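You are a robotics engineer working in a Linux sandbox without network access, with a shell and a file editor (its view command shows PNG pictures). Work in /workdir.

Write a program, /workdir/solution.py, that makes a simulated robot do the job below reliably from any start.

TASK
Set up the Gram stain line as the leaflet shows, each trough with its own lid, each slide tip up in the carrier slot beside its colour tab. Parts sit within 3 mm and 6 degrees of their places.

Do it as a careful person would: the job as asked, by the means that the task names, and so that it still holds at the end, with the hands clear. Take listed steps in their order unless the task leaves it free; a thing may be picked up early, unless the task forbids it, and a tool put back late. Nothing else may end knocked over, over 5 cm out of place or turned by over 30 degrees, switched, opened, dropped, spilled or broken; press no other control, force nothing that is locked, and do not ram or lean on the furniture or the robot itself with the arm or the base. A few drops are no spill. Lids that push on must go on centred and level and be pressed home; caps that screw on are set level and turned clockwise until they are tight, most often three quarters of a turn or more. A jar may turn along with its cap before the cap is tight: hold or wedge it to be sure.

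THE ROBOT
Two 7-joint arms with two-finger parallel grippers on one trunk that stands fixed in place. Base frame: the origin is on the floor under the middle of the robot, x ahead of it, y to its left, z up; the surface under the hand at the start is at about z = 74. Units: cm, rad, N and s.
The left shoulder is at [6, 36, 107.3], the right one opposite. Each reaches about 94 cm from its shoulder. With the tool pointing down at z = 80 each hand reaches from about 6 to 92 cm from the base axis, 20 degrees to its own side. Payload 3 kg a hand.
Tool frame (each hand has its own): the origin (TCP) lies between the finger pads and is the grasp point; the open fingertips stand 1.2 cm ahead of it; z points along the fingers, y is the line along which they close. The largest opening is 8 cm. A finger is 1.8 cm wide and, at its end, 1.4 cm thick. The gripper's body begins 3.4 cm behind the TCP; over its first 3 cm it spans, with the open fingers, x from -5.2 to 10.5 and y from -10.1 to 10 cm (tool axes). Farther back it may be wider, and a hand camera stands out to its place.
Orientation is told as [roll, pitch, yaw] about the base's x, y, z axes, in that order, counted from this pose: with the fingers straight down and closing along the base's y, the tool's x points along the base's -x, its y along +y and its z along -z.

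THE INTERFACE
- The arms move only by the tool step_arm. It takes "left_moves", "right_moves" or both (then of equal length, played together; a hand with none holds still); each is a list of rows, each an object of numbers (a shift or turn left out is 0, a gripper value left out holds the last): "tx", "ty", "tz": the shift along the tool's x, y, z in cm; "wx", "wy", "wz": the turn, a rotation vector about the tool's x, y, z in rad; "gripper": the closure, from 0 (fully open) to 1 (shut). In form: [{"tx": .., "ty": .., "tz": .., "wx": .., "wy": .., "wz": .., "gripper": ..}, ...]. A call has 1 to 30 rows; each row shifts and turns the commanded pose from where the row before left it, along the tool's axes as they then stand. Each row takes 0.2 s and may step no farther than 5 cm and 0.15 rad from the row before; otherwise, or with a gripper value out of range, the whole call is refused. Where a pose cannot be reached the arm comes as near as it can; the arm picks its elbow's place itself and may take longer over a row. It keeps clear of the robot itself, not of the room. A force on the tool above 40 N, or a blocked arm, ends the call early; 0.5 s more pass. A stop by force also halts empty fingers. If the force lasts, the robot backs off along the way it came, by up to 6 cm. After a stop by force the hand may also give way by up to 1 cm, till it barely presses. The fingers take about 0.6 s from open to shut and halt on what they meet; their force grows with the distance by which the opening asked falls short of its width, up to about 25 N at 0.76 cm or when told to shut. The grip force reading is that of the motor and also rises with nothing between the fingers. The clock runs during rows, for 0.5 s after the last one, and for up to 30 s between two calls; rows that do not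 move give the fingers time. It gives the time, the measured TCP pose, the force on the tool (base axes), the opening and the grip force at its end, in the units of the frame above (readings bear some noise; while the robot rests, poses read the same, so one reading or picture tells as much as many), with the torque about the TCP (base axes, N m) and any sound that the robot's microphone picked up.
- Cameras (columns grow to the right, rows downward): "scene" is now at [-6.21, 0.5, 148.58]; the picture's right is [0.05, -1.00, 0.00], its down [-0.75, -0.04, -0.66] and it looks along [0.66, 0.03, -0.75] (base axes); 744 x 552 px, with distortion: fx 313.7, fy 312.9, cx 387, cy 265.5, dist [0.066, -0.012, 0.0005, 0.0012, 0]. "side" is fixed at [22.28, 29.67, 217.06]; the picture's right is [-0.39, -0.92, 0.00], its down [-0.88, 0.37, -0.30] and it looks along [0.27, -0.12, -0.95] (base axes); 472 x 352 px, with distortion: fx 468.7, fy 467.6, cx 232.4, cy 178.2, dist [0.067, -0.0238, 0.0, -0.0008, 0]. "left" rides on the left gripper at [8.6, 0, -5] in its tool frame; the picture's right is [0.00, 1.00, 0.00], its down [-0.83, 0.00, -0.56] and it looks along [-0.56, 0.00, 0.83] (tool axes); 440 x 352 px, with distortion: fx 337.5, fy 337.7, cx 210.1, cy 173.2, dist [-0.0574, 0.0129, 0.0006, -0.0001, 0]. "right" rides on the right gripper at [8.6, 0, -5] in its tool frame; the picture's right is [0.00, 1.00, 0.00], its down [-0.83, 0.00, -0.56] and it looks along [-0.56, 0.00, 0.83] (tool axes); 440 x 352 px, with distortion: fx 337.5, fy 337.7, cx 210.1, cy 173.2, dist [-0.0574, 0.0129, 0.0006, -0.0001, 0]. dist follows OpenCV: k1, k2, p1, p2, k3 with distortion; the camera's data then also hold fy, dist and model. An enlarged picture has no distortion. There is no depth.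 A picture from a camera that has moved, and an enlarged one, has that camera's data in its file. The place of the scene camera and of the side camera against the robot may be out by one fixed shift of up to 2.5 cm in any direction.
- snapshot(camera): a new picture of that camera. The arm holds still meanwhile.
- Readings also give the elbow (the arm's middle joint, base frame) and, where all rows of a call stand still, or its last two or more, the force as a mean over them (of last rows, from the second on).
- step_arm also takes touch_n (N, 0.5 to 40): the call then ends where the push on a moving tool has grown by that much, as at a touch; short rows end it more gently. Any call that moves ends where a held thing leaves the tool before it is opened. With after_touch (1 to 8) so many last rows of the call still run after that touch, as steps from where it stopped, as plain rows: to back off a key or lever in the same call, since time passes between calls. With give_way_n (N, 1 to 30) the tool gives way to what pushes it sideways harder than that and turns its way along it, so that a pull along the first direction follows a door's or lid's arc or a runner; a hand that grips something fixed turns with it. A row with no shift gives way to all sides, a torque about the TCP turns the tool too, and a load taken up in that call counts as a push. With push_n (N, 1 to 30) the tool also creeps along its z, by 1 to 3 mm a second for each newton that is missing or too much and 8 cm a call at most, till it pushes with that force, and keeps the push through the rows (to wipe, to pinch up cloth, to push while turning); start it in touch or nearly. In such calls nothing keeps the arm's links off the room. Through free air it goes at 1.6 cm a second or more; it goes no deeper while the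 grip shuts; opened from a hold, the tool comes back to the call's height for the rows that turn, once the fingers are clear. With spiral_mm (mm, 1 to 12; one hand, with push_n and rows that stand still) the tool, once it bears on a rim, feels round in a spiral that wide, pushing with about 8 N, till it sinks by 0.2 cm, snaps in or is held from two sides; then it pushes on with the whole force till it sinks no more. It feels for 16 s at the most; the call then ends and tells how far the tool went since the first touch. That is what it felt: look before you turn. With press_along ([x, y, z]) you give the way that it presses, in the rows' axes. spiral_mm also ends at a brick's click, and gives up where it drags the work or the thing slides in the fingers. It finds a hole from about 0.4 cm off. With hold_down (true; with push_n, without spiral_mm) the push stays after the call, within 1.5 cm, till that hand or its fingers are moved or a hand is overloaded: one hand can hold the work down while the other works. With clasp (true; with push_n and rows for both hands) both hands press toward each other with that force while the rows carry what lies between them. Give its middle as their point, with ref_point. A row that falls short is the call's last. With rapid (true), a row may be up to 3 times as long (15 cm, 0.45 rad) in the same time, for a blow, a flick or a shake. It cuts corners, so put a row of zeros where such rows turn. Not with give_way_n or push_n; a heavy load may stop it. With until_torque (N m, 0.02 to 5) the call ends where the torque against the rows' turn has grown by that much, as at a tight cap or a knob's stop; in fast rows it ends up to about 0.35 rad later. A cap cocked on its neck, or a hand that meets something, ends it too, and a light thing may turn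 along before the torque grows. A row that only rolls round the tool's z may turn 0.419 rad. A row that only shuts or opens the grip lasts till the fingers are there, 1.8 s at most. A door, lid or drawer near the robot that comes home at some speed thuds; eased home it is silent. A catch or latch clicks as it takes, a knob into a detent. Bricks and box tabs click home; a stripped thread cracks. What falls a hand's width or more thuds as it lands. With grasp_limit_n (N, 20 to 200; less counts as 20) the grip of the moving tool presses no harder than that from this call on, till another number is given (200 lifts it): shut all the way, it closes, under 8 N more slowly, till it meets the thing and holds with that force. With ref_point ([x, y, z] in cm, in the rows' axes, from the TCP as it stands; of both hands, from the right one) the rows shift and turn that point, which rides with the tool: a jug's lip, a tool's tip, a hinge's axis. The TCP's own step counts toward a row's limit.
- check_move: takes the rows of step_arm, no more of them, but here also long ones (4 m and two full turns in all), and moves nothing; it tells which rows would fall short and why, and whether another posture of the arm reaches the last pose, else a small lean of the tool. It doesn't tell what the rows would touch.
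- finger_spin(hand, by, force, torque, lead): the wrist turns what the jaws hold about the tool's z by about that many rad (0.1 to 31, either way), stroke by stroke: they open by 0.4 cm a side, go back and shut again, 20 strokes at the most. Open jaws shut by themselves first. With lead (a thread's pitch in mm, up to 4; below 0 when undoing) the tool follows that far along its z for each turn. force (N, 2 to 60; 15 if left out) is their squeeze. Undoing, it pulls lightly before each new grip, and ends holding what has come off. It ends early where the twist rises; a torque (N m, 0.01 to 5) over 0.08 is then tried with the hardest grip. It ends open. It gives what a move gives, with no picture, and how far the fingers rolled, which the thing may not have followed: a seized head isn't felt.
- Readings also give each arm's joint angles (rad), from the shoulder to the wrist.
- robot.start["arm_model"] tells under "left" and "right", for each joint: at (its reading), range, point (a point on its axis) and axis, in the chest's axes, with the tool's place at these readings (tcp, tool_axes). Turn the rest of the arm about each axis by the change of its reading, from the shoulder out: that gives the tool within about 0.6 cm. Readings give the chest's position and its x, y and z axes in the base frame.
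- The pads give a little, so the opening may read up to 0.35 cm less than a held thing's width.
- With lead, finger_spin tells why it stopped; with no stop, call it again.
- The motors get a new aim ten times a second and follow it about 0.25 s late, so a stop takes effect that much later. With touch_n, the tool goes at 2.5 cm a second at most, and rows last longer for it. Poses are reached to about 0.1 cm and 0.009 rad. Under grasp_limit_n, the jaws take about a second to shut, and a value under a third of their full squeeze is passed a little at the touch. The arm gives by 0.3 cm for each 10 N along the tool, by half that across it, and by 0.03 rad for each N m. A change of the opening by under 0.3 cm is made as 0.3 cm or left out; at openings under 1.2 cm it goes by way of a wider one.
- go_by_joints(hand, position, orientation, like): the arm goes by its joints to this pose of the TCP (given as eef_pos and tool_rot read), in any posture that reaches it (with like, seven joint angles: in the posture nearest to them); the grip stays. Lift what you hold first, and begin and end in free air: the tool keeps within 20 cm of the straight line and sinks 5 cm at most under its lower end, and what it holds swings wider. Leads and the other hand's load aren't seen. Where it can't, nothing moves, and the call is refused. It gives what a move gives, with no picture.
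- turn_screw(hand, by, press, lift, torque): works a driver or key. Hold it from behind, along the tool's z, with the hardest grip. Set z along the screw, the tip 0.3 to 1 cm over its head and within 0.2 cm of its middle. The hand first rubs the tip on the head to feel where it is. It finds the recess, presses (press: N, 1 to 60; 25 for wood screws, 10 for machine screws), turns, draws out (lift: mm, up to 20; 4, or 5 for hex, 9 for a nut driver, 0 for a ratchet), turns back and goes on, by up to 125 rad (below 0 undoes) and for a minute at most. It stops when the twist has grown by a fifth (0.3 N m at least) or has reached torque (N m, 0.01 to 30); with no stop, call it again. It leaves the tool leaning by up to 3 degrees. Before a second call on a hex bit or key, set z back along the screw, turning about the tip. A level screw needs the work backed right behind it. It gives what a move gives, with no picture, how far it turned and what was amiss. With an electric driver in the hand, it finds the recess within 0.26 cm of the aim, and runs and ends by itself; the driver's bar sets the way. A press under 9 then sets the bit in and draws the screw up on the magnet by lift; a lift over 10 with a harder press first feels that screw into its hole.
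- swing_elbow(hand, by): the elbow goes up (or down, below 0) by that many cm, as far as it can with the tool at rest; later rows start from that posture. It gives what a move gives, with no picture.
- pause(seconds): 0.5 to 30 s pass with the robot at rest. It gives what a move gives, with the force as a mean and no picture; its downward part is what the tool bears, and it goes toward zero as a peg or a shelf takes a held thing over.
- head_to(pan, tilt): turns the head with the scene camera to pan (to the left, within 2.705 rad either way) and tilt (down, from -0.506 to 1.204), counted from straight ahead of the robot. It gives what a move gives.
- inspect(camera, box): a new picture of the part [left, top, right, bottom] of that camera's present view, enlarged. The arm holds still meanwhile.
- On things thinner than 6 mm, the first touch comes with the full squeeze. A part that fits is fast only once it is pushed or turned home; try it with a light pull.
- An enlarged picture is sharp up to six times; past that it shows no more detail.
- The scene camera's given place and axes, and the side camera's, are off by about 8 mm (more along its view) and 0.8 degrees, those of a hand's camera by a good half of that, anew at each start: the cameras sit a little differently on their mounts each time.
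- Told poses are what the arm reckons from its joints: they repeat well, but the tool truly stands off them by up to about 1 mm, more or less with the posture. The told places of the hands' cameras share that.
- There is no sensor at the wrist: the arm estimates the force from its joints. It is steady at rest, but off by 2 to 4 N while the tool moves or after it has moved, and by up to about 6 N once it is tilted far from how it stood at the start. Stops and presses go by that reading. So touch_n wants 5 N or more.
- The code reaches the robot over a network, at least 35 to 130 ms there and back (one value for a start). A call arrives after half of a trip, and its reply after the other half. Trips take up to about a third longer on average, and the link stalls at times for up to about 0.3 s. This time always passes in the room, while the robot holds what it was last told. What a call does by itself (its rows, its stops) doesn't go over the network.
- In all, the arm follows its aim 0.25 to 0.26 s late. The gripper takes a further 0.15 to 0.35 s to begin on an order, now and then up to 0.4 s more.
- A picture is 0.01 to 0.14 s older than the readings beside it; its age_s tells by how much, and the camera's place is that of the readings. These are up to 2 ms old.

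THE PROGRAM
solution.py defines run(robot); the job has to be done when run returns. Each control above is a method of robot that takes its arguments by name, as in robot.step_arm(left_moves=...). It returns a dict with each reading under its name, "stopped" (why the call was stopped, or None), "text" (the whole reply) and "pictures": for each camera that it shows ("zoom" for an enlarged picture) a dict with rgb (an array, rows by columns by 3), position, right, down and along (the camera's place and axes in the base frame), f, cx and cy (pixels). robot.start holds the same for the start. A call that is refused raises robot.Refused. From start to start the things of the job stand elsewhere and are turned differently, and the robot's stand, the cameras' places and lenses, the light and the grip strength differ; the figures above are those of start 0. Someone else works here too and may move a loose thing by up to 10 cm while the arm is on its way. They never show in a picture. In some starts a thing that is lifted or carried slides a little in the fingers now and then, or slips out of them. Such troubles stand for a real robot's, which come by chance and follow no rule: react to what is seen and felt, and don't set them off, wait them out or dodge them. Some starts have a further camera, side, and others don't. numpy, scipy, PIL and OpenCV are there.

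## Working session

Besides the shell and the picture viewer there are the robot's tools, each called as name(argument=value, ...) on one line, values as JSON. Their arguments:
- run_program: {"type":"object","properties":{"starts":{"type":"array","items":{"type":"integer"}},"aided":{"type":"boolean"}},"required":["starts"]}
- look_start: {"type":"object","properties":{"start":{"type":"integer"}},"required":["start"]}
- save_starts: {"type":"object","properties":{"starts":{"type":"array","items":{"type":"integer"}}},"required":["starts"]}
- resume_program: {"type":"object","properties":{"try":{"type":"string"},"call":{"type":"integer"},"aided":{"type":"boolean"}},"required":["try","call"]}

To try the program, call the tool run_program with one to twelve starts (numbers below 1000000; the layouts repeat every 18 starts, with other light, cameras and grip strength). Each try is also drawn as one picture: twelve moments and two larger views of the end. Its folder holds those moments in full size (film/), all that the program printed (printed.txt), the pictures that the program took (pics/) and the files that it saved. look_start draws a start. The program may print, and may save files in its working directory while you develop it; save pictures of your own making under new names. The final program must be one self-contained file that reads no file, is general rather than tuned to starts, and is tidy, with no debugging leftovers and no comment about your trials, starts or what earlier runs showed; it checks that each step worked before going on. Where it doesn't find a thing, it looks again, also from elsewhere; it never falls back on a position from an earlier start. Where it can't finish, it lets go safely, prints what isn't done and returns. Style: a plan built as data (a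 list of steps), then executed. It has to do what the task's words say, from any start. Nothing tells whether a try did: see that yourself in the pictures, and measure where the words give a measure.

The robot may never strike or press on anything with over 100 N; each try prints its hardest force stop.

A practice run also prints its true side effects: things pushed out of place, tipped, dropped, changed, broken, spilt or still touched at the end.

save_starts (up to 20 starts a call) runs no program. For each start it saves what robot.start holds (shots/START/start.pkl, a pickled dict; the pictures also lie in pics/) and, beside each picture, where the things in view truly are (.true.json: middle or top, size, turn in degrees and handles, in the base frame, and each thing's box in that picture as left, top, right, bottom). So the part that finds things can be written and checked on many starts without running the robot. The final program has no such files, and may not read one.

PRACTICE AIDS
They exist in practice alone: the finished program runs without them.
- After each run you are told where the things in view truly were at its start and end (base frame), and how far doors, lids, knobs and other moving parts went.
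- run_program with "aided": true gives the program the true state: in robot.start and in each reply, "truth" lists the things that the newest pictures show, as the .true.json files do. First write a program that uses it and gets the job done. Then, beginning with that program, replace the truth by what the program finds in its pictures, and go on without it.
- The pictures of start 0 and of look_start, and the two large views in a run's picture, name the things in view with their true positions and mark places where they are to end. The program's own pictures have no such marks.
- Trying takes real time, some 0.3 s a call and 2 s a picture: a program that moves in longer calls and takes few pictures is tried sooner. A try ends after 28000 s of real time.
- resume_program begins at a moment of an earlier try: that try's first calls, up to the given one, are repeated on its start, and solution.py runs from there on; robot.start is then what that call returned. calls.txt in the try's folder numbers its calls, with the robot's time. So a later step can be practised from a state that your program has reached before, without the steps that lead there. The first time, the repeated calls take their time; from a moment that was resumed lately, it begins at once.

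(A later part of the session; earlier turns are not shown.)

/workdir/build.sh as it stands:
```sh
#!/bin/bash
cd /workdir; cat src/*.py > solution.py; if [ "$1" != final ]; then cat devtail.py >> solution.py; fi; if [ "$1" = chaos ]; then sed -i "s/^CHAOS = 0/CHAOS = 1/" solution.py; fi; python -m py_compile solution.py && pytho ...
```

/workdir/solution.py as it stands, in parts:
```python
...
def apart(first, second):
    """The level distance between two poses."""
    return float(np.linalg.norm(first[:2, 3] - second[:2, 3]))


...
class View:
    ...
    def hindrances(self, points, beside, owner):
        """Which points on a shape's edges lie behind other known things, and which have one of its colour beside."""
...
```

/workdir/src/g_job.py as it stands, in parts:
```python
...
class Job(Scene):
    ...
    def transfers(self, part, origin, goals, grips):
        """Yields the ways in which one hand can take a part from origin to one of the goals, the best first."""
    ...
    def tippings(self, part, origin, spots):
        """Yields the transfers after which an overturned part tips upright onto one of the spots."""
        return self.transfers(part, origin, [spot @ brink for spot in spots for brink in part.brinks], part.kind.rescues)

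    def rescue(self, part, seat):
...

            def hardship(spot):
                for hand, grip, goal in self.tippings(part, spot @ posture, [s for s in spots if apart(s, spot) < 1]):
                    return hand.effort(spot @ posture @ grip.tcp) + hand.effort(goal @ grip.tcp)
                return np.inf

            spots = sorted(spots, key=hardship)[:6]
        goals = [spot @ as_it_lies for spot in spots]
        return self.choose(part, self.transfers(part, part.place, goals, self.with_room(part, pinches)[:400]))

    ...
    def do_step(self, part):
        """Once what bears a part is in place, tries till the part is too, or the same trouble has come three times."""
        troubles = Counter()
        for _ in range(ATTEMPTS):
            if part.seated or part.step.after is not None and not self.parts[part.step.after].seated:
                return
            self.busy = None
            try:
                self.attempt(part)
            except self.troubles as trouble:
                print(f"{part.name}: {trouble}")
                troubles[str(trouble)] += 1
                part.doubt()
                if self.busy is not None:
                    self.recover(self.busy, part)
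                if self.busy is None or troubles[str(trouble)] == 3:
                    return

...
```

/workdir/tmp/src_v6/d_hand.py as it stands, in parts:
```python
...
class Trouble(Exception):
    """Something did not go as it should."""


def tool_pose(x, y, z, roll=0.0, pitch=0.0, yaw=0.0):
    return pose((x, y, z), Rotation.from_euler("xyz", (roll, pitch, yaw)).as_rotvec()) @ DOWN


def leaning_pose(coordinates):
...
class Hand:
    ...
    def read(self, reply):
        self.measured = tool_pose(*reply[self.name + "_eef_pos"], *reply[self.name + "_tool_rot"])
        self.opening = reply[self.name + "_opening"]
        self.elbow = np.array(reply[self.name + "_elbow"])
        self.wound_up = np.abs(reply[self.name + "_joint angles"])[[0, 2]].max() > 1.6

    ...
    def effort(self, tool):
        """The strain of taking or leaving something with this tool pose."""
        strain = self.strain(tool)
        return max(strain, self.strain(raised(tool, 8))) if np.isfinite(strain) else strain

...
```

```bash
cd /workdir && sed -n 135,300p src/d_hand.py
```

```text
        speeds = np.minimum(np.arange(1, count + 1), np.arange(count, 0, -1)).clip(max=3)
        return [leaning_pose(first + share * (last - first)) for share in np.cumsum(speeds) / speeds.sum()]

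    def can_follow(self, waypoints):
        """Asks the robot whether the arm could go through the waypoints."""
        legs = [self.leg(start, end, 6) for start, end in zip([self.aim] + waypoints, waypoints)]
        skip = sum(map(len, legs)) // (30 - len(legs)) + 1
        poses = [self.aim] + [tool for leg in legs for tool in leg[::-skip][::-1]] + waypoints[-1:]
        return "fall short" not in self.robot.check_move(**{self.name + "_moves": rows_between(poses)})["text"]

    def unwind(self):
        """Brings an arm that is caught in an awkward posture to its rest, joint by joint."""
        self.read(self.robot.go_by_joints(hand=self.name, position=self.rest[:3, 3].tolist(), orientation=[0, 0, 0],
                                          like=self.robot.start[self.name + "_joint angles"]))
        self.aim = self.measured

    def play(self, poses, opening=None, **options):
        """Takes the tool through the poses. Returns whether a touch ended that."""
        rows = rows_between([self.aim] + poses)
        if opening is not None:
            rows[0]["gripper"] = closure(opening)
        reply = self.robot.step_arm(**{self.name + "_moves": rows}, **options)
        self.read(reply)
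        miss = inv(poses[-1]) @ self.measured
        short = max(np.linalg.norm(miss[:3, 3]), 15 * np.linalg.norm(turn_of(miss)))
        self.aim = self.measured if reply["stopped"] or short > 0.6 else poses[-1]
        if reply["stopped"] and "left the tool" in reply["stopped"]:
            raise Trouble(f"it slipped out of the {self.name} hand")
        if reply["stopped"] and "touch_n" in options:
            return True
        if reply["stopped"] or short > 1.5:
            raise Trouble(f"the {self.name} arm was stopped or fell short ({reply['stopped']})")
        return False

    def move(self, waypoints, stride=4.5, opening=None):
        """Goes through the waypoints in free air."""
        queue, start = [], self.aim
        for waypoint in waypoints:
            way, start = self.leg(start, waypoint, stride), waypoint
            if queue and len(queue) + len(way) > 29:
                self.play(queue, opening)
                queue = []
            queue += way
            while len(queue) > 29:
                self.play(queue[:29], opening)
                queue = queue[29:]
        self.play(queue + [start], opening)

    def feel(self, waypoints, stride=0.5, touch=TOUCH):
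        """Goes slowly through the waypoints. Returns whether it met something on the way."""
        corners, poses = [self.coordinates(tool) for tool in [self.aim] + waypoints], []
        for first, last in zip(corners, corners[1:]):
            count = int(max(np.linalg.norm((last - first)[:3]) / stride, np.linalg.norm((last - first)[3:]) / 0.04)) + 1
            poses += [leaning_pose(first + share * (last - first)) for share in np.arange(1, count + 1) / count]
        return any(self.play(poses[index:index + 30], touch_n=touch) for index in range(0, len(poses), 30))

    def feel_round(self):
        """Presses the load down lightly and feels in a spiral for the way in."""
        self.read(self.robot.step_arm(**{self.name + "_moves": [{}, {}]}, push_n=10, spiral_mm=5,
                                      press_along=[-float(share) for share in self.aim[2, :3]]))
        self.aim = self.measured

    def raise_elbow(self):
        """The elbow drifts to one side as the arm works, till a joint runs out of range. This swings it up again."""
        ahead, elbow = unit((backed(self.aim, 20.7)[:3, 3] - self.shoulder)[:2]), self.elbow - self.shoulder
        if abs(ahead[0] * elbow[1] - ahead[1] * elbow[0]) > 8:
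            self.read(self.robot.swing_elbow(hand=self.name, by=40))

    def grip(self, opening, **options):
        self.read(self.robot.step_arm(**{self.name + "_moves": [{"gripper": closure(opening)}]}, **options))

    def picture(self):
        """A picture from the hand's camera. Its pose also tells that of the tool, more finely than the readings."""
        picture = self.robot.snapshot(camera=self.name)["pictures"][self.name]
        self.aim = camera_pose(picture) @ inv(CAMERA_MOUNT)
        return picture

    def facing(self, target, distance, yaw, pitch):
        """The tool pose from which the camera looks straight at a point."""
        tool = tool_pose(0, 0, 0, 0, pitch, yaw)
        return pose(target - apply(tool @ CAMERA_MOUNT, (0, 0, distance))) @ tool
```

```bash
cd /workdir && python - <<'E'
s=open('src/g_job.py').read()
s=s.replace('''        return self.transfers(part, origin, [spot @ brink for spot in spots for brink in part.brinks], part.kind.rescues)
''','''        goals = [spot @ brink for spot in spots for brink in part.brinks]
        return self.transfers(part, origin, goals, part.kind.rescues)

    def tipping_effort(self, part, spot, posture, spots):
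        """How hard it would be to tip an overturned part upright right where it lies, on one of the spots."""
        origin = spot @ posture
        best = next(self.tippings(part, origin, [other for other in spots if apart(other, spot) < 1]), None)
        return sum(best.hand.effort(place @ best.grip.tcp) for place in (origin, best.goal)) if best else np.inf
''')
s=s.replace('''
            def hardship(spot):
                for hand, grip, goal in self.tippings(part, spot @ posture, [s for s in spots if apart(s, spot) < 1]):
                    return hand.effort(spot @ posture @ grip.tcp) + hand.effort(goal @ grip.tcp)
                return np.inf

            spots = sorted(spots, key=hardship)[:6]
''','''            spots = sorted(spots, key=lambda spot: self.tipping_effort(part, spot, posture, spots))[:6]
''')
s=s.replace('''        """Once what bears a part is in place, tries till the part is too, or the same trouble has come three times."""''',
'''        """Once what bears a part is in place, tries till the part is too, or the same hindrance has come thrice."""''')
s=s.replace('''                troubles[str(trouble)] += 1
''','''                hindrances[str(trouble)] += not isinstance(trouble, Slip)
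''')
s=s.replace("        troubles = Counter()\n","        hindrances = Counter()\n").replace("troubles[str(trouble)] == 3","hindrances[str(trouble)] == 3")
open('src/g_job.py','w').write(s)
s=open('src/d_hand.py').read()
s=s.replace('''    """Something did not go as it should."""

''','''    """Something did not go as it should."""


class Slip(Trouble):
    """The load has left the hand."""

''',1)
s=s.replace('raise Trouble(f"it slipped out','raise Slip(f"it slipped out')
open('src/d_hand.py','w').write(s)
E
./build.sh final; awk 'length>120 {print FILENAME": "FNR": "$0}' solution.py; diff -r tmp/src_v6 src; sed -n 1,30p tmp/mc.py | head -40
```

```text
diff -r tmp/src_v6/d_hand.py src/d_hand.py
13a14,17
> class Slip(Trouble):
>     """The load has left the hand."""
> 
> 
162c166
<             raise Trouble(f"it slipped out of the {self.name} hand")
---
>             raise Slip(f"it slipped out of the {self.name} hand")
diff -r tmp/src_v6/e_parts.py src/e_parts.py
4a5,8
> # An overturned lid lies on its knob, or on that and a long edge. One hand can turn it only as far as onto an edge.
> LID_ON_BACK = [pose(turn=(roll, 0, 0)) for roll in (np.pi, 2.39, -2.39)]
> LID_BRINKS = [pose(edge, turn) @ inv(pose(edge)) for edge, turn in (
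>     ((0, -2.4, 0), (0.9, 0, 0)), ((5.4, 0, 0), (0, 1.05, 0)), ((5.4, 0, 0), (0, 1.31, 0)))]
39a44,49
> def knob_grips():
>     """Ways to take a lid by the ends of its knob, from one long side."""
>     return [Grip(side @ pose((0, y, 2.2), (np.pi / 2, 0, 0)) @ tool_pose(0, 0, 0, yaw=np.pi / 2), 3.6, 3 - y)
>             for y in (-0.6, -1.0, -1.25, -1.45) for side in (np.eye(4), HALF_TURN)]
> 
> 
44c54
<                 box_grips(10.8, 4.8, 1.7, [np.eye(4)]), 0.7),
---
>                 box_grips(10.8, 4.8, 1.7, [np.eye(4)]) + knob_grips(), 0.7),
82,83c92,100
<         rests = [turn @ inv(self.shape.middle) for turn in turns]
<         self.rests = [raised(rest, -lowest(self.shape, rest)) for rest in rests]
---
>         self.rests = [self.grounded(turn @ inv(self.shape.middle)) for turn in turns]
>         # The postures in which it is looked for, and the brinks from which it tips upright when it is let go.
>         self.postures, self.brinks = self.rests[:3], []
>         if step.kind == "lid":
>             self.postures += [self.grounded(turn @ inv(self.shape.middle)) for turn in LID_ON_BACK]
>             self.brinks = [self.grounded(brink @ side) for brink in LID_BRINKS for side in (np.eye(4), HALF_TURN)]
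> 
>     def grounded(self, place):
>         return raised(place, -lowest(self.shape, place))
119c136
<         breadth = self.shape.size[1 if abs(np.tan(roll)) < 1 else 2]
---
>         slant, breadth = max(zip(np.abs([np.cos(roll), np.sin(roll)]), self.shape.size[1:]))
122c139
<             if len(across) and np.ptp(across) > breadth - 0.05:
---
>             if len(across) and np.ptp(across) > slant * breadth - 0.05:
126c143
<         return grips, raised(inv(level), -lowest(self.shape, inv(level)))
---
>         return sorted(grips, key=lambda grip: grip.cost), self.grounded(inv(level))
diff -r tmp/src_v6/f_scene.py src/f_scene.py
192a193
>         self.park_all(but=hand)
227c228
<         for rest in part.rests[:3] if not part.is_slide and max(merit for _, merit in finds) < 0.8 else ():
---
>         for rest in part.postures if not part.is_slide and max(merit for _, merit in finds) < 0.8 else ():
diff -r tmp/src_v6/g_job.py src/g_job.py
140a141,163
>     def tippings(self, part, origin, spots):
>         """Yields the transfers after which an overturned part tips upright onto one of the spots."""
>         goals = [spot @ brink for spot in spots for brink in part.brinks]
>         return self.transfers(part, origin, goals, part.kind.rescues)
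> 
>     def tipping_effort(self, part, spot, posture, spots):
>         """How hard it would be to tip an overturned part upright right where it lies, on one of the spots."""
>         origin = spot @ posture
>         best = next(self.tippings(part, origin, [other for other in spots if apart(other, spot) < 1]), None)
>         return sum(best.hand.effort(place @ best.grip.tcp) for place in (origin, best.goal)) if best else np.inf
> 
>     def rescue(self, part, seat):
>         """A transfer that tips an overturned lid upright, or that moves a part as it lies to a better spot; or None."""
>         spots, (pinches, as_it_lies) = self.free_spots(part, seat), part.pinches()
>         if part.brinks and tilt_of(part.place) > 1:
>             transfer = self.choose(part, self.tippings(part, part.place, spots))
>             if transfer:
>                 return transfer
>             posture = min(part.postures, key=lambda posture: tilt_of(posture @ inv(as_it_lies)))
>             spots = sorted(spots, key=lambda spot: self.tipping_effort(part, spot, posture, spots))[:6]
>         goals = [spot @ as_it_lies for spot in spots]
>         return self.choose(part, self.transfers(part, part.place, goals, self.with_room(part, pinches)[:400]))
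> 
148,151c171
<         if not part.is_slide:
<             grips, rest = part.pinches()
<             goals = [spot @ rest for spot in self.free_spots(part, seat)]
<             transfer = self.choose(part, self.transfers(part, part.place, goals, self.with_room(part, grips)))
---
>         transfer = not part.is_slide and self.rescue(part, seat)
346,347c366,367
<         """Once what bears a part is in place, tries till the part is too, or the same trouble has come three times."""
<         troubles = Counter()
---
>         """Once what bears a part is in place, tries till the part is too, or the same hindrance has come thrice."""
>         hindrances = Counter()
356c376
<                 troubles[str(trouble)] += 1
---
>                 hindrances[str(trouble)] += not isinstance(trouble, Slip)
360c380
<                 if self.busy is None or troubles[str(trouble)] == 3:
---
>                 if self.busy is None or hindrances[str(trouble)] == 3:
"""How often is there a transfer for a part that has fallen near the rack?"""
from tmp.idb import *
import time
from multiprocessing import Pool
def scene(key):
    j=Job(Fake()); j.rack=flat(65.2,-4.9,74.5); j.stand=flat(77.5,-6,74)
    j.parts={(s.kind,s.colour):Part(s) for s in make_plan(TIP_COLOURS)}
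    for k,p in j.parts.items():
        if k==key: break
        p.place,p.seated=j.goal(p),True
    for c,y in zip(TIP_COLOURS,HOLDERS): j.parts['slide',c].place=j.stand@flat(0,y,SLIDE_FOOT)
    j.choose=lambda part,tr: next(iter(tr),None)
    def free_spots(part,seat):
        middles=[at_height(j.rack@flat(x,y,0),74) for x in (-14,-7,0,7) for y in span(48,4)]; groups=[]
        for m in sorted(middles,key=lambda m:apart(m,part.place)):
            if len(groups)<8 and any(h.reaches(m) and h.reaches(seat) for h in j.hands):
                sp=[m@flat(0,0,0,a) for a in np.arange(6)*np.pi/6]
                sp=[s for s in sp if j.clearance(part.shape,s,part)>2 and apply(inv(j.rack)@s,[(x,y,0) for x in (-6.5,6.5) for y in (-4,4)])[:,0].min()>-20.5]
                groups+=[sp+[s@HALF_TURN for s in sp]] if sp else []
        return sum(groups,[])
    j.free_spots=free_spots
    return j,j.parts[key]
def solve(j,part):
    try:
        tr=j.next_transfer(part,j.goal(part)); return 'direct' if apart(tr.goal,j.goal(part))<0.01 else 'detour'
    except Trouble: return 'NONE'
def dense(shape):
    return np.vstack([np.array(list(itertools.product(*[np.linspace(l,h,max(2,int((h-l)/0.5))) for l,h in zip(b.low,b.high)]))) for b in shape.blocks])
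def sample(j,part,rng):
    pts=dense(part.shape)
```

```bash
cd /workdir && OMP_NUM_THREADS=1 timeout 550 ./py tmp/mc3.py 16 2>&1 | cut -c1-200
```

```text
0 dx5 n3 [  4. -32.] yaw 129 gap 4.5: | r w3.9 lean 0.00>0.00 tilt 137 | r w3.6 lean 0.82>0.67 tilt 52 (21s)
1 dx-5 n3 [-13.  29.] yaw -68 gap 5.6: | l w3.6 lean 0.82>0.67 tilt 52 (1s)
2 dx5 n1 [  4. -26.] yaw 36 gap 0.5: | r w4.8 lean 0.00>0.00 tilt 180 | r w4.8 lean 0.79>1.05 tilt 75 (38s)
3 dx5 n2 [ 2. 29.] yaw -78 gap 5.1: | l w3.9 lean 0.00>0.00 tilt 137 | l w3.6 lean 0.82>0.67 tilt 52 (22s)
4 dx0 n2 [  7. -27.] yaw 39 gap 2.3: | r w3.9 lean 0.00>0.00 tilt 137 | r w3.6 lean 0.82>0.67 tilt 52 (30s)
5 dx0 n1 [ -6. -29.] yaw -162 gap 3.4: | r w4.8 lean 0.79>1.05 tilt 75 (1s)
6 dx-5 n1 [-15.  22.] yaw -177 gap 2.3: | r w4.8 lean 0.79>1.05 tilt 75 (1s)
7 dx5 n3 [-16.  21.] yaw 107 gap 4.4: | l w3.6 lean 0.82>0.67 tilt 52 (1s)
8 dx0 n1 [-10. -16.] yaw -113 gap 0.3: | r w4.8 lean 0.10>0.10 tilt 180 | r w4.8 lean 0.79>1.05 tilt 75 (29s)
9 dx-5 n1 [ -4. -28.] yaw -178 gap 3.5: | r w4.8 lean 0.79>1.05 tilt 75 (2s)
10 dx0 n3 [ 4. 28.] yaw -128 gap 4.5: | l w3.9 lean 0.00>0.00 tilt 137 | l w3.6 lean 0.82>0.67 tilt 52 (31s)
11 dx-25 n1 [ -2. -30.] yaw -127 gap 2.6: | r w4.8 lean 0.00>0.00 tilt 180 | r w4.8 lean 0.79>1.05 tilt 75 (41s)
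12 dx0 n3 [-11. -21.] yaw -54 gap 1.6: | r w3.9 lean 0.00>0.00 tilt 137 | r w3.6 lean 0.82>0.67 tilt 52 (27s)
13 dx5 n3 [ -1. -32.] yaw 148 gap 5.3: | r w3.9 lean 0.00>0.00 tilt 137 | r w3.6 lean 0.82>0.67 tilt 52 (32s)
14 dx-25 n2 [  2. -28.] yaw 53 gap 0.6: | r w3.6 lean 0.82>0.67 tilt 52 (1s)
15 dx5 n3 [ -8. -29.] yaw 26 gap 4.0: | r w3.6 lean 0.82>0.67 tilt 52 (1s)
```

```bash
cd /workdir && ./build.sh final && mkdir -p tmp/src_v7 && cp src/*.py tmp/src_v7/ && md5sum solution.py && grep -n -iE "truth|pickle|open\(|debug|start [0-9]|trial" solution.py
```

```text
f083cb334f496d5bb5fa43741034144f  solution.py
407:def rate(view, shape, place, trials, slack, most=120):
408:    """Rates trial poses near `place` from 0 to 1, by the edges found within `slack` pixels of their outline."""
411:        return np.zeros(len(trials))
415:    moved = np.einsum("tij,nj->nti", trials[:, :3, :3], line.points) + trials[:, :3, 3]
429:        trials = np.vstack([best, best + width * np.asarray(spread) * random.standard_normal((300, len(spread)))])
430:        places = np.array([locate(trial) for trial in trials])
432:        best = trials[(scores - 0.004 * ((trials / np.maximum(spread, 1e-6)) ** 2).sum(1)).argmax()]
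588:    trials = [place @ flat(0, y, 0, yaw) for y, yaw in moves]
593:    pixels = view.project(np.stack([apply(trial, stripes) for trial in trials], 1))
596:    return trials[(darkness.mean(2).min(1) - moves ** 2 @ (0.02, 4)).argmax()]
```

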